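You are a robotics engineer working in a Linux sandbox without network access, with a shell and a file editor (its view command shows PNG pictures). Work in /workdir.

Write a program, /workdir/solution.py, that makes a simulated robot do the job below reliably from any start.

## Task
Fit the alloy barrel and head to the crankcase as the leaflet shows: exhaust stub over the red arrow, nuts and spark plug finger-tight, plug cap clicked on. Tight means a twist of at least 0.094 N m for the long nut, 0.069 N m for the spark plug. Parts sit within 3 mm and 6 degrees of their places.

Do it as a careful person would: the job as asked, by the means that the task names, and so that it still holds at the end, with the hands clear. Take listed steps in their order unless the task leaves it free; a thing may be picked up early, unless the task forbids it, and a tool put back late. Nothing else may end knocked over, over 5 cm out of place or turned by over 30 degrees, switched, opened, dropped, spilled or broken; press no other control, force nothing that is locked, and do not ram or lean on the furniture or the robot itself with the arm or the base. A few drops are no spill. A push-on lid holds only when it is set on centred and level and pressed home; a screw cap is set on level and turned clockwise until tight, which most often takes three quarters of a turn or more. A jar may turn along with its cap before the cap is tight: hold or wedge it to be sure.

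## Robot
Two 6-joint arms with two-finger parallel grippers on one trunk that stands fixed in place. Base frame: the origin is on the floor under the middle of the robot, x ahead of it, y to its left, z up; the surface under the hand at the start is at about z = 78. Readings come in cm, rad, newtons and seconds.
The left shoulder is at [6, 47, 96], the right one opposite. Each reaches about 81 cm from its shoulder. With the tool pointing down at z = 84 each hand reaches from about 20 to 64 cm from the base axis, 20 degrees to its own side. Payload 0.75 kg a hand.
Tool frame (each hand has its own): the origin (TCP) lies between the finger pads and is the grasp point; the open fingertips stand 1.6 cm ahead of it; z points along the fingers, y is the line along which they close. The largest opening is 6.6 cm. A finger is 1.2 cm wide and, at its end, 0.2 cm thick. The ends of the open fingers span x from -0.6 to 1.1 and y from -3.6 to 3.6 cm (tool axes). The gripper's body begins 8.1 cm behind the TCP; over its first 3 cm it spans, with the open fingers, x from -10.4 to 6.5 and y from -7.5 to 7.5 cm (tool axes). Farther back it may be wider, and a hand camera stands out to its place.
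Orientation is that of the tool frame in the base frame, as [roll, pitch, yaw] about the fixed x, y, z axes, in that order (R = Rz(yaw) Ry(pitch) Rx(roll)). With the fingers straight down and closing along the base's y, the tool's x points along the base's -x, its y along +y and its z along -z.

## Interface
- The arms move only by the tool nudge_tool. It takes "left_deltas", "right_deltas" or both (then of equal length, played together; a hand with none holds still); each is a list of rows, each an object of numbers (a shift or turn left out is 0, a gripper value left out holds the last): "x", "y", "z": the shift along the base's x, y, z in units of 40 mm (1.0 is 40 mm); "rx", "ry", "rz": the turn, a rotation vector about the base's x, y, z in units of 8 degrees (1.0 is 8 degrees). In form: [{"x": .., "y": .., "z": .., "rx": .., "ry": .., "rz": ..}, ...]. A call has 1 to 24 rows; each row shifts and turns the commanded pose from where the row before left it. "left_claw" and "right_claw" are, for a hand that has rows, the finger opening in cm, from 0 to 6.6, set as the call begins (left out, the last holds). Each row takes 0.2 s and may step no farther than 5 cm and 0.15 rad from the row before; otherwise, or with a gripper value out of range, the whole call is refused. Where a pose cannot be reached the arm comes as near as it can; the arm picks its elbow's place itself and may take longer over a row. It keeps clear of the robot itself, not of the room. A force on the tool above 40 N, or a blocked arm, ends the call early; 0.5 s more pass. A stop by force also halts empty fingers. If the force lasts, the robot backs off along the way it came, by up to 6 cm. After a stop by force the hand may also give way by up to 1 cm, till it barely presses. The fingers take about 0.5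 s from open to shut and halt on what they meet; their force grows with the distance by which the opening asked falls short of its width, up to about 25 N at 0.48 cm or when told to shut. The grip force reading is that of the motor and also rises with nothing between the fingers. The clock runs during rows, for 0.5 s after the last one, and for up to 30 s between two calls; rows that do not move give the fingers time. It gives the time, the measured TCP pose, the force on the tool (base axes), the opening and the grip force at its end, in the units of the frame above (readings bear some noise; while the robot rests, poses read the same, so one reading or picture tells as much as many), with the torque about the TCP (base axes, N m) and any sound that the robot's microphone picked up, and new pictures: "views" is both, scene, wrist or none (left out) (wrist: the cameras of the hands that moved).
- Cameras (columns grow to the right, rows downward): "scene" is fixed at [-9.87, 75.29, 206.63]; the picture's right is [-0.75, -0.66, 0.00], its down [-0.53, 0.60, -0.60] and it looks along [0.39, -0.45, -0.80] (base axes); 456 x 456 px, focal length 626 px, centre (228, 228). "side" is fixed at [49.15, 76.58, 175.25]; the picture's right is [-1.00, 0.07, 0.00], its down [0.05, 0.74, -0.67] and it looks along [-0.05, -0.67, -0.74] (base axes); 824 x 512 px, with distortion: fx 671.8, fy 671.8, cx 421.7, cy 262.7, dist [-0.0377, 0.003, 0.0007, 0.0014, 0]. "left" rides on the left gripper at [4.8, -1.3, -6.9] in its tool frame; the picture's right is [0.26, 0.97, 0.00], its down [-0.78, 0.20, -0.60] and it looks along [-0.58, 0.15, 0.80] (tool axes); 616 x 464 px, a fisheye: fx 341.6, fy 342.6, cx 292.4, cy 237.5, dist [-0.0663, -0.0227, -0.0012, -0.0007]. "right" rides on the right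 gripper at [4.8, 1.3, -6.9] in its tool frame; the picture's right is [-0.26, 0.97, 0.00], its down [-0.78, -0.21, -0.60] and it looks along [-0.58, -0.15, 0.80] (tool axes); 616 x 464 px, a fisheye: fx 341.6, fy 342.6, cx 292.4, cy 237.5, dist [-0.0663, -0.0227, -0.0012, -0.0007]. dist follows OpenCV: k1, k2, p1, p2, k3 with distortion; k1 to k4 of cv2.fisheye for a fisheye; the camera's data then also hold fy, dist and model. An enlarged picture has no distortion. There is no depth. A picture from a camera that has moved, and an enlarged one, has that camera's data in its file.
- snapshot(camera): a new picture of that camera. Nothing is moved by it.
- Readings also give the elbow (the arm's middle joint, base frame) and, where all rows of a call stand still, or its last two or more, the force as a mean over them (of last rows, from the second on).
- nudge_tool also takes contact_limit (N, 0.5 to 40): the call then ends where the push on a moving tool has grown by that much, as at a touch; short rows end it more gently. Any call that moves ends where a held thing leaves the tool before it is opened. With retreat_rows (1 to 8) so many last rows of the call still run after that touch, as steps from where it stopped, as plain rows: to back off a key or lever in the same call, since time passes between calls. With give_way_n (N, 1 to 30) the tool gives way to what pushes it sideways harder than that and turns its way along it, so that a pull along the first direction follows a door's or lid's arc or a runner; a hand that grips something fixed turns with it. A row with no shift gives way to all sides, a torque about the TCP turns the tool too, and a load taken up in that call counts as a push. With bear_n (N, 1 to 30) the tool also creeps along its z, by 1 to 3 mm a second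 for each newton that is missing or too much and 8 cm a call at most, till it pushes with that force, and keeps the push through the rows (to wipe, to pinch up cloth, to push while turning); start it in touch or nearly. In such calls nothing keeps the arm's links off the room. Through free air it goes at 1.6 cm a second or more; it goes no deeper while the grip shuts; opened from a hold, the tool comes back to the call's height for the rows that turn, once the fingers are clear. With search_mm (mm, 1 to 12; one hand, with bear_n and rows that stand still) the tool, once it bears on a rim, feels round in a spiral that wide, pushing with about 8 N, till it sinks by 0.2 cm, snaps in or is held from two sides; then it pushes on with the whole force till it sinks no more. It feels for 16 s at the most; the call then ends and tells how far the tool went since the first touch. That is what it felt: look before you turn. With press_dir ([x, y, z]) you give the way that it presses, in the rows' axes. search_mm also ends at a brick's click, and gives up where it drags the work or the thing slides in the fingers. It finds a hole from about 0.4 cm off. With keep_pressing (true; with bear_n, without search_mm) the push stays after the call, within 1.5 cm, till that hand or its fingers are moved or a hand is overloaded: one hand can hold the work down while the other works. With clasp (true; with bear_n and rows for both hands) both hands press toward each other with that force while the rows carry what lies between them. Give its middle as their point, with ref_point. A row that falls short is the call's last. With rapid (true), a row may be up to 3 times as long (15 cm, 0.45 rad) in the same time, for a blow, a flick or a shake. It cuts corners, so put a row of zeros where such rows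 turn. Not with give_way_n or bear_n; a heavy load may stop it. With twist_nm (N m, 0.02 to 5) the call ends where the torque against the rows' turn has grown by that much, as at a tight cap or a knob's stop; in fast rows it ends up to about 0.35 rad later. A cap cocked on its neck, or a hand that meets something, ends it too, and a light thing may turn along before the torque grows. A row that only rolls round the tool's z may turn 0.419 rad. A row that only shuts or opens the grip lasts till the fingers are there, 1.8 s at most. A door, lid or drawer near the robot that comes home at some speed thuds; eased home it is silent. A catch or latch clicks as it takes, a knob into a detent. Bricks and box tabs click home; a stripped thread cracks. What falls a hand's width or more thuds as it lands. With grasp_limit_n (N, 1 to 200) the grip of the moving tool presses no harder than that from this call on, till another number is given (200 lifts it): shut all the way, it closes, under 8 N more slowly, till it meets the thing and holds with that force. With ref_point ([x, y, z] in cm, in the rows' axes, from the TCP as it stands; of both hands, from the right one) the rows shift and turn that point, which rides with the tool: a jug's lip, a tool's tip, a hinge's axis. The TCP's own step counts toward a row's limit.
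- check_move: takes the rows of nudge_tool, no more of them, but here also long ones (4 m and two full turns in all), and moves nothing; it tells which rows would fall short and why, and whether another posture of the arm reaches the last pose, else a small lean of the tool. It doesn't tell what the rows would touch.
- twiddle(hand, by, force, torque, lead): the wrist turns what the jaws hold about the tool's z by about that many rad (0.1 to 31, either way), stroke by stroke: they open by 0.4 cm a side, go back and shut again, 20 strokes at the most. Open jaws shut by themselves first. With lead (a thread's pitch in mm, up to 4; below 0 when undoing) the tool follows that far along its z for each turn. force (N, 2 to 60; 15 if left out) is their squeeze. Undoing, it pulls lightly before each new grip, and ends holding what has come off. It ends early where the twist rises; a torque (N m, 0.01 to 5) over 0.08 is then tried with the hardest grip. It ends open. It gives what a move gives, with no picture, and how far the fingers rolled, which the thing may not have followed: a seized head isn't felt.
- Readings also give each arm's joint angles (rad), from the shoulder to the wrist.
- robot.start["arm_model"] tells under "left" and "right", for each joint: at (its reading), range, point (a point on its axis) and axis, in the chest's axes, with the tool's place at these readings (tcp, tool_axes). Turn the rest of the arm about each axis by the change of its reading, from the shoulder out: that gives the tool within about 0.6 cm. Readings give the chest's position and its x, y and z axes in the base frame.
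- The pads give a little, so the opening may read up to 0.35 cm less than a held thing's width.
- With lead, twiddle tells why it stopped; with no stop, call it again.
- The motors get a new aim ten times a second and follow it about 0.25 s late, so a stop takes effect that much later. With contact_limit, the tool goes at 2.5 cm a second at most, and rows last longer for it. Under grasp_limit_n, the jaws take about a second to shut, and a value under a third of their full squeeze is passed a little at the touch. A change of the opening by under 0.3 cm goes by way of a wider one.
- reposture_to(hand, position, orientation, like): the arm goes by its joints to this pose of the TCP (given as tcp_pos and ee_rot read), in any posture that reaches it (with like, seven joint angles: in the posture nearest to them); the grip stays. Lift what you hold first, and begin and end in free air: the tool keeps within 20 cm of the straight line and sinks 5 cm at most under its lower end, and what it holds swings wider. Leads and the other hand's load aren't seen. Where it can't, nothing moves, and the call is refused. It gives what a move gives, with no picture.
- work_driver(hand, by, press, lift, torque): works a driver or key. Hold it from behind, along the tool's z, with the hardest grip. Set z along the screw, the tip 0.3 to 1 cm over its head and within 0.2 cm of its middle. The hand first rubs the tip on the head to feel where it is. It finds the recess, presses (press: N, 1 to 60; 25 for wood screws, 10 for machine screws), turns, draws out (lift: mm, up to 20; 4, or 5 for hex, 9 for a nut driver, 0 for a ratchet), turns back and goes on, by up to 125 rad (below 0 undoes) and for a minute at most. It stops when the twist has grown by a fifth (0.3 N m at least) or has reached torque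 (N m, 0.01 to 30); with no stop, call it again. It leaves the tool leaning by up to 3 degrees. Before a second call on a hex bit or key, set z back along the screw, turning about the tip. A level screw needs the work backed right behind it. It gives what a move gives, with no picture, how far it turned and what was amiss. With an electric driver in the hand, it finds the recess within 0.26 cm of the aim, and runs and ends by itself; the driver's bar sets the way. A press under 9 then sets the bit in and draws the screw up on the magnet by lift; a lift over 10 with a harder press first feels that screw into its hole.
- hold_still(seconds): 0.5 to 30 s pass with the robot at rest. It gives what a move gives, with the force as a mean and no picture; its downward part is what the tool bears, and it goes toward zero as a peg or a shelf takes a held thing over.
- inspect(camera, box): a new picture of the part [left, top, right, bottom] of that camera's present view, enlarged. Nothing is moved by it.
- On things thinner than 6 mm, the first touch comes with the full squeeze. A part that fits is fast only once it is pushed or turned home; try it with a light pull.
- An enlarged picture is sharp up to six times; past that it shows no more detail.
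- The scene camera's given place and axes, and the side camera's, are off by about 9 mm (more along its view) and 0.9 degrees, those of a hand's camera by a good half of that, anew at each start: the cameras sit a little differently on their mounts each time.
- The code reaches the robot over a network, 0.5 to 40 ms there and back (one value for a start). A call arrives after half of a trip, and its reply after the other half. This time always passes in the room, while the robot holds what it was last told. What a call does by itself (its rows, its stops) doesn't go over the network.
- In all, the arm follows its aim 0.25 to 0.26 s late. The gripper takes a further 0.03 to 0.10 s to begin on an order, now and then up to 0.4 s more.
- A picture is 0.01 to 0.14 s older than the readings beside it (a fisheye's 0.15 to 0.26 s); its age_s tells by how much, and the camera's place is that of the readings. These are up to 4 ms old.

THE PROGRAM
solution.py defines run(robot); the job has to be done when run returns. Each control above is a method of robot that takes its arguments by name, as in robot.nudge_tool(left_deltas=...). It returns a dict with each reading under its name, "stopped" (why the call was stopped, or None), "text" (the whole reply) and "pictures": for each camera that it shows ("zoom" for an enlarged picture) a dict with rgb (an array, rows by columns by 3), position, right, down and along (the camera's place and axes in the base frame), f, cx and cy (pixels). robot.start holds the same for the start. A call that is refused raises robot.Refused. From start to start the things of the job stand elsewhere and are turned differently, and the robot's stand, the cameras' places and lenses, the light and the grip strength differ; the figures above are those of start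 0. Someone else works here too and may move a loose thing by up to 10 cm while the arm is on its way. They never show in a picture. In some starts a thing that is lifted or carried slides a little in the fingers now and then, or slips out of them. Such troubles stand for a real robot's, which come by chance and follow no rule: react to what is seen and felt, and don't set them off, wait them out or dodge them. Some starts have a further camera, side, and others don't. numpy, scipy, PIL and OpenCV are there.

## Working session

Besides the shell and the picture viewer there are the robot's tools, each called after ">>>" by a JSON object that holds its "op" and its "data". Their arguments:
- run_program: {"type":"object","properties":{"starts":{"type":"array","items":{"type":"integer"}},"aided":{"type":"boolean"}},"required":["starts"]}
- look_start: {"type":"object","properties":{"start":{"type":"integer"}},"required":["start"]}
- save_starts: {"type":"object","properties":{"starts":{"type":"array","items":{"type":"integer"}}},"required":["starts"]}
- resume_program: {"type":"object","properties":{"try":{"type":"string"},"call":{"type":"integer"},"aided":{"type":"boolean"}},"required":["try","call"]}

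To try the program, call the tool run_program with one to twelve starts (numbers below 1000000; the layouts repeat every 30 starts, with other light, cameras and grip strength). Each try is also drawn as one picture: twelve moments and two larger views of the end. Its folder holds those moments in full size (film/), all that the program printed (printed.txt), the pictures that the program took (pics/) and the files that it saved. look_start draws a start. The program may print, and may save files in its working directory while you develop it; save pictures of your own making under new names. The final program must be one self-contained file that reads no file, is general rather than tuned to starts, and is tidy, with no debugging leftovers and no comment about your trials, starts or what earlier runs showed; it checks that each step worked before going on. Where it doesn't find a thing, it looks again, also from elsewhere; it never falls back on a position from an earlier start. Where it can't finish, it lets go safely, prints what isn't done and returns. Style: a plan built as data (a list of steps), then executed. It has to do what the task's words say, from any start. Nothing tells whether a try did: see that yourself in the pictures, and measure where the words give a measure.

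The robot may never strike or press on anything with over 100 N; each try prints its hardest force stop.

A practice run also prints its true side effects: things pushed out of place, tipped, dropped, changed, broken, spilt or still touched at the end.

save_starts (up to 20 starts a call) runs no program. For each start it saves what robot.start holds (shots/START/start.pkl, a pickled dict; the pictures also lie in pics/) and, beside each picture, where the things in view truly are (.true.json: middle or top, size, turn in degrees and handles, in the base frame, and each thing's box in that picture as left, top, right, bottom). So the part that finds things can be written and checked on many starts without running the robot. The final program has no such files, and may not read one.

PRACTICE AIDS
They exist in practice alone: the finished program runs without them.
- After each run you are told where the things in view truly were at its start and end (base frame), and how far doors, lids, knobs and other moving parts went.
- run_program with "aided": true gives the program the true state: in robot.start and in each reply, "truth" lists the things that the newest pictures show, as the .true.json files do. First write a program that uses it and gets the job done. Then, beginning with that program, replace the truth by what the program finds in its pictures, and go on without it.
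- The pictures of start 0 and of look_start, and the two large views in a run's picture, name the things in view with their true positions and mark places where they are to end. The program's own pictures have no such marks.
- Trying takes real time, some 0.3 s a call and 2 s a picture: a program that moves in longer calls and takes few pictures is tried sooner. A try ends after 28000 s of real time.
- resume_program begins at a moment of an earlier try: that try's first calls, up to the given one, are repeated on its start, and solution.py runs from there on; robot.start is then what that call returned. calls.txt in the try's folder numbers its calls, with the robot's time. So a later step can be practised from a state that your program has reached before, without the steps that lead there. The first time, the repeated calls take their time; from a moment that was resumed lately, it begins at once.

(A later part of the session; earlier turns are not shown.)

>>> {"op": "resume_program", "data": {"try": "013_start152", "call": 152, "aided": true}}

```text
start 152: the program ran to its end; ended at 290 s after 91 calls; force stops 0; side effects: none; picture: runs/015_start152/film.png
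truly, at the start (base frame, cm): crankcase middle [56.3, -11.2, 89.1], turned 93.0 degrees; base gasket middle [36.2, 11.5, 80.1], turned -84.0 degrees; alloy barrel middle [56.7, -27.3, 83.2], turned 92.0 degrees; copper head gasket middle [50.0, 11.0, 80.0], turned -98.0 degrees; cylinder head middle [32.3, -22.7, 80.7], turned 158.0 degrees; long nut middle [54.5, 27.9, 79.5], turned 27.0 degrees; long nut middle [28.7, -0.5, 79.5], turned 78.0 degrees; long nut middle [50.1, 19.5, 80.7], turned 16.0 degrees; long nut middle [44.7, -8.9, 80.7], turned -1.0 degrees; spark plug middle [40.2, 27.6, 81.2], turned 57.0 degrees; plug cap middle [33.5, 27.8, 80.5], turned -50.0 degrees; engine parts board middle [44.0, -6.0, 79.3], turned -90.0 degrees; engine leaflet middle [68.4, 21.8, 91.3], turned -89.0 degrees
truly, at the end (base frame, cm): crankcase middle [56.3, -11.2, 89.1], turned 93.0 degrees; base gasket middle [36.2, 11.5, 80.1], turned -84.0 degrees; alloy barrel middle [55.9, -27.6, 83.2], turned 93.0 degrees; copper head gasket middle [50.0, 11.0, 80.0], turned -98.0 degrees; cylinder head middle [32.3, -22.7, 80.7], turned 158.0 degrees; long nut middle [54.5, 27.9, 79.5], turned 27.0 degrees; long nut middle [28.7, -0.5, 79.5], turned 78.0 degrees; long nut middle [50.1, 19.5, 80.7], turned 16.0 degrees; long nut middle [44.7, -8.9, 80.7], turned -1.0 degrees; spark plug middle [40.2, 27.6, 81.2], turned 57.0 degrees; plug cap middle [33.5, 27.8, 80.5], turned -50.0 degrees; engine parts board middle [44.0, -6.0, 79.3], turned -90.0 degrees; rusty flat bar middle [81.8, -19.1, 78.5], turned -152.0 degrees; dark bristled brush middle [86.5, -35.1, 78.6], turned 163.0 degrees; pale bristled brush middle [84.3, -22.4, 84.1], turned 54.0 degrees; rag middle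 [65.7, -60.2, 78.3], its own corners [[54.7, -50.2, 78.3], [55.5, -70.6, 78.3], [76.1, -69.9, 78.3], [75.3, -49.4, 78.4]], 100% lying open
truly, parts that move: parts scale tare button slides from 0 (shut) to 2 (open) mm: -0 at the start, -0 to -0 on the way, -0 at the end
6 0.2 0.1] [ 55.49 -27.86  83.82] y92.8 t1.2 | true [55.9, -27.6, 83.9] y93.0 t1 z[79.8, 88.1] w3.67
[212 265s]    sink left 0.44 moved [ 0.05  0.01 -0.17] [ 0.2 -0.3 -0. ] F [ 5.8  2.6 -4.9]
[212 265s]  RELEASE alloy barrel [ 55.55 -27.84  83.67] y92.8 t0.9 w 3.67 F [ 5.8  2.6 -4.9]
[216 269s]    refit r alloy barrel m0.95 n245  d [ 0.02  0.05 -0.65] [ 1.4 -0.8  0.3] [ 55.57 -27.79  83.02] y93.0 t0.8 | true [55.9, -27.6, 83.2] y93.0 t0 z[79.2, 87.2] 
[219 272s]    refit r alloy barrel m0.93 n305  d [-0.03 -0.09 -0.14] [-0.2 -0.2 -0.1] [ 55.54 -27.87  83.06] y92.9 t0.2 | true [55.9, -27.6, 83.2] y93.0 t0 z[79.2, 87.2] 
[220 273s]    settle True 0 [-0.04 -0.02  0.05] [ 0.6 -0.1  0.4]
[221 275s]    sink left 2.07 moved [ 0.04 -0.03 -1.38] [-0.2 -0.6  0. ] F [0.7 0.4 2.7]
[223 275s] down w 5.28 tip in barrel [-4.58  4.5   8.15 -0.82  0.79  8.22] [0.68 0.18 2.18] [0.03, 0.16, 0.0] 0.2 | true [55.9, -27.6, 83.2] y93.0 t0 z[79.2, 87.2]
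[226 278s] shut w 0.0 tip in barrel [-2.68  2.63  8.14 -2.68  2.63  8.14] [0.46 0.26 2.04] [-0.07, 0.14, 0.02] 20.9 | true [55.9, -27.6, 83.2] y93.0 t0 z[79.2, 87.2]
[227 278s]    refit r alloy barrel m0.88 n222  d [-0.02 -0.01 -0.12] [-0.3 -0.  -0. ] [ 55.52 -27.88  83.08] y92.9 t0.3 | true [55.9, -27.6, 83.2] y93.0 t0 z[79.2, 87.2] 
[228 278s] shut w 0.0 tip in barrel [-2.67  2.61  8.14 -2.67  2.61  8.14] [0.46 0.26 2.04] [-0.07, 0.14, 0.02] 20.9 | true [55.9, -27.6, 83.2] y93.0 t0 z[79.2, 87.2]
[231 280s] lift w 0.0 tip in barrel [-2.67  2.6   8.59 -2.67  2.6   8.59] [ 1.08  0.19 -2.88] [0.01, -0.12, 0.01] 21.2 | true [55.9, -27.6, 83.2] y93.0 t0 z[79.2, 87.2]
[234 282s] lift w 0.0 tip in barrel [-2.69  2.68  9.1  -2.69  2.68  9.1 ] [ 1.54  0.14 -3.49] [0.0, -0.15, 0.05] 20.8 | true [55.9, -27.6, 83.2] y93.0 t0 z[79.2, 87.2]
[237 284s] lift w 0.0 tip in barrel [-2.67  2.65  9.89 -2.67  2.65  9.89] [ 2.35  1.08 -3.65] [0.06, -0.12, 0.02] 21.6 | true [55.9, -27.6, 83.2] y93.0 t0 z[79.2, 87.2]
[238 284s]    grip r alloy barrel m0.61 n150  d [-1.03 -0.11  0.97] [  0.2 -17.2  -1.9] [ 54.73 -27.13  83.95] y93.6 t17.5 | true [55.9, -27.6, 83.2] y93.0 t0 z[79.2, 87.2] w0.0
[239 286s]    sink left 2.52 moved [-0.03 -0.01 -1.23] [ 0.3 -0.8 -0. ] F [0.6 0.3 1.4]
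[239 286s]  RELEASE alloy barrel [ 54.79 -27.1   82.76] y93.8 t17.1 w 0.0 F [0.6 0.3 1.4]
[243 290s]    refit r alloy barrel m0.44 n140 BAD d [ 0.28 -0.16  0.18] [-4.8 -6.1 -1.9] [ 55.07 -27.26  82.94] y92.9 t9.4 | true [55.9, -27.6, 83.2] y93.0 t0 z[79.2, 87.2] 
[243 290s] cpu 4
```

```bash
cd /workdir; cut -c1-230 runs/015_start152/printed.txt | head -22
```

```text
[152 219s] resumed right [-0.29 -1.83  3.36 -1.23  2.3  -0.22]
[152 219s] resumed left [-0.24 -0.2  -0.32 -0.37  0.09 -0.7 ]
[157 226s]    refit r alloy barrel m0.86 n261  d [ 0.22 -0.   -0.  ] [ 0.2 -0.   0.1] [ 56.26 -27.49  83.07] y92.6 t0.2 | true [56.7, -27.3, 83.2] y92.0 t0 z[79.2, 87.2] 
[158 227s]    settle True 0 [-0.02  0.03  0.09] [0.  0.2 0.1]
[160 230s]    sink left 0.02 moved [ 0.01 -0.12 -3.48] [ 0.1 -0.1 -0.2] F [ 0.9 -0.6  1.8]
[162 230s] down w 5.32 tip in barrel [-0.08  6.44  6.15 -0.09  1.12  6.14] [0.66 0.27 2.19] [-0.06, 0.15, 0.04] 0.1 | true [56.7, -27.3, 83.2] y92.0 t0 z[79.2, 87.2]
[165 232s] shut w 3.65 tip in barrel [-0.1   5.59  6.12 -0.1   1.94  6.12] [2.77 1.24 8.32] [-0.1, 0.3, -0.05] 30.2 | true [56.7, -27.3, 83.2] y92.0 t0 z[79.2, 87.2]
[166 232s]    refit r alloy barrel m0.83 n276  d [ 0.03 -0.02 -0.15] [ 0.1 -0.2 -0.1] [ 56.29 -27.51  83.05] y92.4 t0.2 | true [56.7, -27.3, 83.2] y92.0 t0 z[79.2, 87.2] 
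[167 232s] shut w 3.65 tip in barrel [-0.09  5.62  6.12 -0.08  1.97  6.12] [2.77 1.24 8.32] [-0.1, 0.3, -0.05] 30.2 | true [56.7, -27.3, 83.2] y92.0 t0 z[79.2, 87.2]
[170 235s] lift w 3.65 tip in barrel [-0.14  5.81  6.21 -0.13  2.16  6.18] [ 0.78  0.71 -6.76] [0.07, 0.06, -0.02] 30.2 | true [56.5, -27.4, 83.2] y92.0 t1 z[79.1, 87.3]
[173 237s] lift w 3.65 tip in barrel [-0.2   5.95  6.56 -0.19  2.3   6.48] [-0.75 -0.19 -8.75] [0.06, 0.07, 0.01] 30.2 | true [56.3, -27.5, 83.5] y92.0 t1 z[79.3, 87.7]
[176 239s] lift w 3.65 tip in barrel [-0.21  5.94  7.07 -0.2   2.29  6.98] [ 1.08  0.27 -9.49] [0.05, 0.07, -0.01] 29.6 | true [56.3, -27.5, 84.0] y92.0 t1 z[79.8, 88.2]
[177 239s]    grip r alloy barrel m0.82 n271  d [0.01 0.01 0.15] [ 0.1 -0.   0. ] [ 55.9  -27.68  83.86] y92.4 t1.4 | true [56.3, -27.5, 84.0] y92.0 t1 z[79.8, 88.2] w3.65
[178 241s]    sink left 0.73 moved [ 0.06  0.02 -0.14] [ 0.1 -0.4  0.1] F [ 1.8  0.2 -3.9]
[178 241s]  RELEASE alloy barrel [ 55.99 -27.65  83.74] y92.4 t1.0 w 3.66 F [ 1.8  0.2 -3.9]
[182 244s]    refit r alloy barrel m0.93 n283  d [ 0.01 -0.02 -0.68] [ 0.9 -0.9  0. ] [ 56.   -27.67  83.05] y92.5 t0.4 | true [56.4, -27.5, 83.2] y92.0 t0 z[79.2, 87.2] 
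[185 246s]    refit r alloy barrel m0.88 n276  d [-0.04 -0.02 -0.12] [-0.1  0.2  0. ] [ 55.96 -27.69  83.08] y92.5 t0.3 | true [56.4, -27.5, 83.2] y92.0 t0 z[79.2, 87.2] 
[191 251s]    settle True 5 [ 0.04 -0.03  0.05] [-0.1  0.1 -0.2]
[194 254s]    sink left -0.19 moved [-0.18  0.03 -3.64] [0.  0.6 0.1] F [-0.7 -1.4  1.1]
[196 255s] down w 5.27 tip in barrel [ 0.    6.54  4.97 -0.01  1.27  4.91] [-0.64 -0.09  1.89] [-0.1, 0.13, 0.02] 0.0 | true [56.4, -27.5, 83.2] y92.0 t0 z[79.2, 87.2]
[199 257s] shut w 3.67 tip in barrel [0.02 5.7  4.94 0.01 2.03 4.9 ] [-3.59 -1.28  3.82] [0.03, 0.01, 0.02] 30.1 | true [56.3, -27.5, 83.2] y93.0 t1 z[79.2, 87.3]
[200 257s]    refit r alloy barrel m0.85 n230  d [-0.08  0.   -0.13] [-0.1 -0.6  0.4] [ 55.87 -27.69  83.07] y92.9 t0.6 | true [56.3, -27.5, 83.2] y93.0 t1 z[79.2, 87.3] 
```

```bash
cd /workdir && wc -l src/* exp/dev.py tools/*
```

```text
   217 src/a_geom.py
   255 src/b_arm.py
   163 src/c_fit.py
   144 src/d_shapes.py
    66 src/e_kinds.py
    74 src/f_calibrate.py
   141 src/g_scene.py
   147 src/h_recognise.py
   254 src/i_sight.py
   293 src/j_hands.py
    96 src/k_job.py
    93 exp/dev.py
     3 tools/build.py
    99 tools/dims.py
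    67 tools/env.py
    49 tools/fake.py
    13 tools/lay.py
    11 tools/mont.py
  2185 total
```

```bash
cd /workdir && cat src/a_geom.py src/b_arm.py
```

```text
import collections
import functools
import itertools
import math

import cv2
import numpy as np
from scipy.sparse.csgraph import dijkstra
from scipy.spatial import ConvexHull

cv2.setNumThreads(1)

# ---------------------------------------------------------------- geometry (cm, rad)

DEG = np.pi / 180
EX, EY, EZ = np.eye(3)
norm = np.linalg.norm


def unit(v):
    v = np.asarray(v, float)
    return v / np.maximum(norm(v, axis=-1, keepdims=True), 1e-12)


def wrap(angle, period=2 * np.pi):
    return (angle + period / 2) % period - period / 2


def shift(x, y=None, z=None):
    pose = np.eye(4)
    pose[:3, 3] = x if y is None else (x, y, z)
    return pose


def turn(vector):
    pose = np.eye(4)
    pose[:3, :3] = cv2.Rodrigues(np.asarray(vector, float))[0]
    return pose


def turn_of(pose):
    """The rotation vector of a pose."""
    r = pose[:3, :3]
    sine = np.array([r[2, 1] - r[1, 2], r[0, 2] - r[2, 0], r[1, 0] - r[0, 1]]) / 2
    angle = np.arctan2(norm(sine), (np.trace(r) - 1) / 2)
    return unit(sine) * angle if angle < 3 else cv2.Rodrigues(r.copy())[0].ravel()


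def inv(pose):
    out = np.eye(4)
    out[:3, :3] = pose[:3, :3].T
    out[:3, 3] = -pose[:3, 3] @ pose[:3, :3]
    return out


def apply(pose, points):
    return np.asarray(points, float) @ pose[:3, :3].T + pose[:3, 3]


def pose_of(six):
    """The pose with this shift and rotation vector."""
    pose = turn(six[3:])
    pose[:3, 3] = six[:3]
    return pose


def six_of(pose):
    return np.r_[pose[:3, 3], turn_of(pose)]


def moved(pose, six):
    """A pose after a shift, and a turn about its own origin, both in base axes."""
    out = turn(six[3:]) @ pose
    out[:3, 3] = pose[:3, 3] + six[:3]
    return out


def flat(x, y, z, yaw=0.0):
    return pose_of([x, y, z, 0, 0, yaw])


def frame(origin, z, x):
    """The pose at origin with this z axis, and its x axis as near to x as can be."""
    pose = shift(origin)
    pose[:3, 2] = unit(z)
    pose[:3, 1] = unit(np.cross(z, x))
    pose[:3, 0] = np.cross(pose[:3, 1], pose[:3, 2])
    return pose


def blend(a, b, part):
    """The pose that lies this part of the way from a to b."""
    return moved(a, part * np.r_[(b - a)[:3, 3], turn_of(b @ inv(a))])


def apart(a, b):
    """Distance and angle between two poses."""
    return norm(a[:3, 3] - b[:3, 3]), norm(turn_of(inv(a) @ b))


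def yaw_of(pose):
    return np.arctan2(pose[1, 0], pose[0, 0])


def tilt_of(pose):
    return np.arccos(np.clip(pose[2, 2], -1, 1))


def ring(radius, count=24, centre=(0, 0), start=0.0):
    angles = start + np.arange(count) * 2 * np.pi / count
    return np.c_[np.cos(angles), np.sin(angles)] * radius + centre


def rectangle(half_x, half_y, radius=0.0, centre=(0, 0), steps=5):
    """The outline of a rectangle with round corners."""
    points = []
    for k, (sx, sy) in enumerate([(1, 1), (-1, 1), (-1, -1), (1, -1)]):
        for angle in (k + np.linspace(0, 1, steps + 1 if radius else 1)) * np.pi / 2:
            points.append([sx * (half_x - radius) + radius * np.cos(angle),
                           sy * (half_y - radius) + radius * np.sin(angle)])
    return np.array(points) + centre


def at_height(outline, z):
    return np.c_[outline, np.full(len(outline), z)]


class Shape:
    """A rigid thing: points on its edges and round flanks, and convex solids that fill it."""

    def __init__(self, spacing):
        self.spacing = spacing
        self.edges = np.zeros((0, 6))     # point, tangent
        self.flanks = np.zeros((0, 8))    # point on the axis, axis, radius, slope
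        self.planes = np.zeros((0, 4))    # of all solids; inside is negative
        self.firsts = []                  # each solid's first plane
        self.solids = []                  # each solid's corners

    def _along(self, length):
        count = max(1, int(length / self.spacing + 0.37))
        return (np.arange(count)[:, None] + 0.5) / count

    def line(self, a, b):
        a, b = np.asarray(a, float), np.asarray(b, float)
        points = a + self._along(norm(b - a)) * (b - a)
        self.edges = np.r_[self.edges, np.c_[points, np.tile(unit(b - a), (len(points), 1))]]
        return self

    def loop(self, outline, z):
        points = at_height(outline, z)
        for a, b in zip(points, np.roll(points, -1, axis=0)):
            self.line(a, b)
        return self

    def circle(self, radius, z, centre=(0, 0)):
        spokes = ring(1, max(14, int(2 * np.pi * radius / self.spacing)))
        tangents = at_height(spokes[:, ::-1] * [-1, 1], 0)
        self.edges = np.r_[self.edges, np.c_[at_height(spokes * radius + centre, z), tangents]]
        return self

    def solid(self, corners):
        planes = np.unique(ConvexHull(corners).equations.round(6), axis=0)
        self.firsts.append(len(self.planes))
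        self.planes = np.r_[self.planes, planes]
        self.solids.append(corners)
        return self

    def prism(self, outline, z0, z1):
        return self.solid(np.r_[at_height(outline, z0), at_height(outline, z1)])

    def cone(self, r0, z0, r1, z1, centre=(0, 0)):
        part = self._along(z1 - z0)
        rows = np.tile([*centre, z0, 0, 0, 1, r0, (r1 - r0) / (z1 - z0)], (len(part), 1))
        rows[:, [2, 6]] += part * [z1 - z0, r1 - r0]
        self.flanks = np.r_[self.flanks, rows]
        sides = 8 if max(r0, r1) < 0.4 else 14
        return self.solid(np.r_[at_height(ring(r0, sides, centre), z0),
                                at_height(ring(r1, sides, centre), z1)])

    def add(self, other, pose):
        """Joins another shape, placed at pose, to this one."""
        r, e, f = pose[:3, :3].T, other.edges, other.flanks
        self.edges = np.r_[self.edges, np.c_[apply(pose, e[:, :3]), e[:, 3:] @ r]]
        self.flanks = np.r_[self.flanks, np.c_[apply(pose, f[:, :3]), f[:, 3:6] @ r, f[:, 6:]]]
        self.firsts += [len(self.planes) + k for k in other.firsts]
        self.planes = np.r_[self.planes, other.planes @ inv(pose)]
        self.solids += [apply(pose, corners) for corners in other.solids]
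        return self

    def hides(self, points, eye, grow=-0.015):
        """Which of the points cannot be seen from the eye, all in the shape's own frame."""
        start = (points @ self.planes[:, :3].T + self.planes[:, 3] - grow).astype(np.float32)
        rate = ((eye - points) @ self.planes[:, :3].T).astype(np.float32)
        cross = -start / np.where(rate == 0, np.float32(1e-9), rate)
        enter = np.maximum.reduceat(np.where(rate < 0, cross, 0), self.firsts, axis=1)
        leave = np.minimum.reduceat(np.where(rate < 0, 1, cross), self.firsts, axis=1)
        return (np.maximum(enter, 0) < np.minimum(leave, 1)).any(axis=1)

    def gap(self, points):
        """About how far each point lies outside the shape; negative inside."""
        outside = points @ self.planes[:, :3].T + self.planes[:, 3]
        return np.maximum.reduceat(outside, self.firsts, axis=1).min(axis=1)

    def outline(self, eye):
        """Points and tangents of the edges and silhouettes that are seen from the eye."""
        centre, axis, radius, slope = np.split(self.flanks, [3, 6, 7], axis=1)
        height = ((eye - centre) * axis).sum(axis=1, keepdims=True)
        radial = eye - centre - height * axis
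        cosine = (radius + slope * height) / np.maximum(norm(radial, axis=1, keepdims=True), 1e-9)
        sine = np.sqrt(np.maximum(0, 1 - cosine ** 2))
        rows = [self.edges]
        for side in (1, -1):
            spoke = cosine * unit(radial) + side * sine * np.cross(axis, unit(radial))
            rows.append(np.c_[centre + radius * spoke, axis + slope * spoke][sine[:, 0] > 0.1])
        rows = np.concatenate(rows)
        rows = rows[~self.hides(rows[:, :3], eye)]
        return rows[:, :3], rows[:, 3:]
# ---------------------------------------------------------------- the arms

UPPER_ARM, ELBOW_CRANK, FOREARM, HAND_LENGTH = 30.0, 5.955, 30.0, 19.96
LINKS = [(0, 0, 0), (0, 0, 0), (ELBOW_CRANK, 0, UPPER_ARM), (0, 0, FOREARM), (0, 0, 0),
         (0, 0, HAND_LENGTH)]
JOINT_AXES = [2, 1, 1, 2, 1, 2]
LOWEST = np.array([-2.9, -1.4, 0.5, -2.0, 0.25, -2.95])
HIGHEST = np.array([2.9, 1.17, 2.6, 2.0, 2.1, 2.95])
PLAY = np.array([0.001, 0.009, 0.004, 0.001, 0.001, 0.001])     # by which friction holds a joint back
FULL_OPENING = 6.6
ROW_KEYS, ROW_UNITS = ("x", "y", "z", "rx", "ry", "rz"), np.repeat([4, 8 * DEG], 3)


class Setback(Exception):
    """Something did not go as planned, and may be tried again."""


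def link_poses(q):
    """The poses of the six links, from the shoulder; the last is the tool's."""
    poses, pose = [], np.eye(4)
    for angle, offset, axis in zip(q, LINKS, JOINT_AXES):
        c, s, (x, y, z) = math.cos(angle), math.sin(angle), offset
        pose = pose @ np.array([[c, -s, 0, x], [s, c, 0, y], [0, 0, 1, z], [0, 0, 0, 1]] if axis == 2
                               else [[c, 0, s, x], [0, 1, 0, y], [-s, 0, c, z], [0, 0, 0, 1]])
        poses.append(pose)
    return poses


def joint_rates(q, point=(0, 0, 0)):
    """How a point of the tool shifts, and the tool turns, with each joint (base axes)."""
    poses = link_poses(q)
    axes = np.array([pose[:3, k] for pose, k in zip(poses, JOINT_AXES)])
    levers = apply(poses[-1], point) - np.array([pose[:3, 3] for pose in poses])
    return np.c_[np.cross(axes, levers), axes].T


def joints_for(pose):
    """The elbow-up joint angles for a tool pose given from the shoulder, or None."""
    x, y, z = pose[:3, 3] - HAND_LENGTH * pose[:3, 2]
    upper, crank = math.hypot(UPPER_ARM, ELBOW_CRANK), math.atan2(ELBOW_CRANK, UPPER_ARM)
    cosine = (x * x + y * y + z * z - upper ** 2 - FOREARM ** 2) / (2 * upper * FOREARM)
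    if abs(cosine) >= 1:
        return None
    bend = math.acos(cosine)
    lean = (math.atan2(math.hypot(x, y), z)
            - math.atan2(FOREARM * math.sin(bend), upper + FOREARM * cosine))
    q = [math.atan2(y, x), lean - crank, bend + crank]
    r = link_poses(q)[-1][:3, :3].T @ pose[:3, :3]
    return np.array(q + [math.atan2(r[1, 2], r[0, 2]), math.acos(max(-1, min(r[2, 2], 1))),
                         math.atan2(r[2, 1], -r[2, 0])])


def lens_pixels(picture, local):
    """Where points, given in a hand camera's axes, lie in its fisheye picture."""
    angle = np.arctan2(norm(local[:, :2], axis=1), local[:, 2])[:, None]
    angle = np.minimum(angle, 1.3)
    bent = angle * (1 + sum(k * angle ** (2 * i + 2) for i, k in enumerate(picture["dist"])))
    return unit(local[:, :2]) * bent * [picture["f"], picture["fy"]] + [picture["cx"], picture["cy"]]


class Arm:
    """One arm: its readings, the errors that they bear, and its plain moves."""

    def __init__(self, robot, side):
        self.robot, self.side = robot, side
        self.outward = 1 if side == "left" else -1
        self.shoulder = np.add(robot.start["chest position"],
                               robot.start["arm_model"][side]["point"][1])
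        self.errors = np.zeros(15)        # joint offsets, shift of the stand, pose of the camera
        self.slack = np.zeros(6)          # where each joint's aim lies within its play
        self.steady = False               # whether it has come to rest for a picture
        self.held = self.pinch = None     # the thing in the fingers, and how it was taken
        self.grip = None                  # its pose in the tool
        self.take(robot.start)
        self.aim = link_poses(self.q)[-1]  # the commanded pose
        self.lens = robot.start["pictures"][side]
        self.mount = inv(self.tool()) @ frame(self.lens["position"], self.lens["along"],
                                              self.lens["right"])

    def take(self, reply):
        """Notes the readings of a reply; the tool's place refines the coarse joint angles."""
        def reading(name):
            return np.array(reply[f"{self.side}_{name}"], float)
        q = np.delete(reading("joint angles"), 2) * np.where(np.equal(JOINT_AXES, 2), -self.outward, 1)
        roll, pitch, yaw = reading("ee_rot")
        tool = link_poses(q)[-1]
        miss = np.r_[reading("tcp_pos") - self.shoulder - tool[:3, 3],
                     turn_of(turn(EZ * yaw) @ turn(EY * pitch) @ turn(EX * roll) @ inv(tool))]
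        weights = np.array([0.07, 0.07, 0.07, 1, 1, 1])
        rates = joint_rates(q) * weights[:, None]
        self.q = q + np.linalg.solve(rates.T @ rates + np.eye(6), rates.T @ (miss * weights))
        self.force = reading("mean force" if f"{self.side}_mean force" in reply else "wrist_force")
        self.opening = float(reading("gripper_width"))
        self.reply = reply

    def stand(self):
        return shift(self.shoulder + self.errors[6:9])

    def tool(self, q=None):
        return self.stand() @ link_poses((self.q if q is None else q) + self.errors[:6])[-1]

    def eye(self):
        """The camera's pose in the tool."""
        return pose_of(self.errors[9:]) @ self.mount

    def rates(self, point=(0, 0, 0), q=None):
        return joint_rates((self.q if q is None else q) + self.errors[:6], point)

    def solve(self, pose, leeway=0.0):
        """The joint readings at which the tool truly has this pose, or None."""
        q = joints_for(inv(self.stand()) @ pose)
        if q is None:
            return None
        q -= self.errors[:6]
        return q if (q > LOWEST - leeway).all() and (q < HIGHEST + leeway).all() else None

    def bearing(self, point):
        return math.atan2(point[1] - self.shoulder[1], point[0] - self.shoulder[0])

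    def leaning(self, point, lean=0.0, roll=0.0, sway=0.0):
        """The tool's pose at a point: downward, but leaning away from the shoulder and sideways."""
        return (shift(point) @ turn(EZ * self.bearing(point)) @ turn(EX * sway)
                @ turn(EY * (np.pi - lean)) @ turn(EZ * roll))

    def command(self, poses, claw=None, **options):
        """Shifts and turns the commanded pose by the steps between these poses, one a row."""
        steps = [np.r_[(b - a)[:3, 3], turn_of(b @ inv(a))] for a, b in zip(poses, poses[1:])]
        rows = [dict(zip(ROW_KEYS, (step / ROW_UNITS).round(6).tolist())) for step in steps]
        for step in steps:
            self.aim = moved(self.aim, step)
        self.steady = claw is None and not np.any(np.round(steps, 6))
        stop_expected = bool(options)
        if claw is not None:
            options[f"{self.side}_claw"] = float(np.clip(claw, 0, FULL_OPENING))
        for first in range(0, len(rows), 24):
            self.take(self.robot.nudge_tool(**{f"{self.side}_deltas": rows[first:first + 24]},
                                            **options))
            if self.reply["stopped"]:
                self.restart()
                if stop_expected:
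                    return
                raise Setback(f"the {self.side} arm was stopped: {self.reply['stopped']}")

    def restart(self):
        """Notes that the robot has set its aim to where the tool is."""
        self.aim, self.slack, self.steady = link_poses(self.q)[-1], np.zeros(6), False

    def send(self, goals, **options):
        """Moves through these joint angles, one a row, taking up the play of joints that turn back."""
        last, poses = self.q, [link_poses(self.q + self.slack)[-1]]
        for goal in goals:
            self.slack, last = np.clip(self.slack + 2 * (goal - last), -PLAY, PLAY), goal
            poses.append(link_poses(goal + self.slack)[-1])
        self.command(poses, **options)

    def stay(self, rows=1, **options):
        self.send([self.q] * rows, **options)

    def jaws(self, opening):
        if opening == 0 or abs(opening - self.opening) > 0.1:
            self.stay(3, claw=opening)

    def lead(self):
        """By how much the commanded pose is shifted and turned from the tool."""
        tool = link_poses(self.q)[-1]
        return np.r_[(self.aim - tool)[:3, 3], turn_of(self.aim @ inv(tool))]

    def ease(self, lead):
        """Takes a push off the tool, by going back to the lead that it had before."""
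        goal = moved(link_poses(self.q)[-1], lead)
        self.command([blend(self.aim, goal, part) for part in np.linspace(0, 1, 7)])

    def follow(self, path, speed=18.0, **options):
        """Moves along a path of joint angles, at most this fast (cm/s), easing in and out."""
        corners = np.array([self.q] + list(path))
        dense = np.concatenate([np.linspace(a, b, int(np.abs(b - a).max() / 0.05) + 1, endpoint=False)
                                for a, b in zip(corners, corners[1:])] + [corners[-1:]])
        poses = [link_poses(q)[-1] for q in dense]
        steps = np.array([apart(a, b) for a, b in zip(poses, poses[1:])]) / [0.2 * speed, 0.118]
        steps = np.maximum(steps.max(axis=1), np.abs(np.diff(dense, axis=0)).max(axis=1) / 0.2)
        gone = np.r_[0, np.cumsum(steps + 1e-9)]
        for count in itertools.count(1):
            paces = np.minimum(1, 0.5 * np.minimum(np.arange(count) + 1, count - np.arange(count)))
            if paces.sum() >= gone[-1]:
                break
        marks = np.cumsum(paces) / paces.sum() * gone[-1]
        self.send(np.array([np.interp(marks, gone, joint) for joint in dense.T]).T, **options)

    def line(self, start, end, leeway=0.0):
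        """The joint angles along the straight way between two poses, or None."""
        length, angle = apart(start, end)
        parts = np.linspace(0, 1, int(max(length / 1.5, angle / 0.15)) + 2)[1:]
        path = [self.solve(blend(start, end, part), leeway) for part in parts]
        if any(q is None for q in path) or np.abs(np.diff(path, axis=0)).max(initial=0) > 1:
            return None
        return path

    def straight(self, pose, speed=8.0, **options):
        path = self.line(self.tool(), pose, leeway=0.05)
        if path is None:
            raise Setback(f"the {self.side} arm cannot reach far enough")
        self.follow(path, speed, **options)

    def lift(self, by, speed=8.0):
        self.straight(shift(0, 0, by) @ self.tool(), speed)

    def sink(self, height, push, speed=3.0):
        """Goes straight down to a height, or till its aim lies push cm beyond what is in the way.
        Tells how far above the height it is left."""
        behind, left = 0.0, self.tool()[2, 3] - height
        for _ in range(16):
            if left < 0.04 or behind > push:
                break
            step, before = min(left, 2.0), left
            self.lift(-step, speed)
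            left = self.tool()[2, 3] - height
            behind += step - (before - left)
        return left

    def settle(self, pose, within=0.06, point=(0, 0, 0), tries=12):
        """Works against the joints' friction till a point of the tool is this near to its goal.
        The last millimetres sideways are left to the wrist, whose joints stick least."""
        for attempt in range(tries):
            tool = self.tool()
            miss = np.r_[apply(pose, point) - apply(tool, point), turn_of(pose @ inv(tool))]
            rough = abs(miss[2]) > 0.1 + within + 0.03 * attempt or norm(miss[3:]) > (
                0.008 + 0.06 * within + 0.002 * attempt)
            if not rough and norm(miss[:2]) < within:
                return True
            step, rates = np.zeros(6), self.rates(point)
            if rough or norm(miss[:2]) > 0.3:
                step = np.linalg.solve(rates, miss)
            else:
                step[3:5] = np.linalg.solve(rates[:2, 3:5], miss[:2]) * 0.6
            self.follow([self.q + step * min(1, 0.15 / np.abs(step).max())], speed=8.0)
        return False

    def look(self, points, margin):
        """An enlarged picture, by this hand's camera, of some points and a margin round them;
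        None if they are out of view."""
        if not self.steady:
            self.stay()
        camera = self.tool() @ self.eye()
        local = apply(inv(camera), np.atleast_2d(points))
        pixels, size = lens_pixels(self.lens, local), np.array(self.lens["rgb"].shape[1::-1])
        inside = ((pixels > 0) & (pixels < size)).all(axis=1)
        if not inside.any():
            return None
        low, high = pixels[inside].min(axis=0), pixels[inside].max(axis=0)
        half = (high - low).max() / 2 + np.arctan(margin / norm(local.mean(axis=0))) * self.lens["f"]
        half = np.clip(half, 35, 190)
        middle = np.clip((low + high) / 2, half, size - half)
        box = np.r_[middle - half, middle + half].round().astype(int).tolist()
        picture = self.robot.inspect(camera=self.side, box=box)["pictures"]["zoom"]
        return View(picture, camera, [(fingers(self.opening), self.tool())])
```

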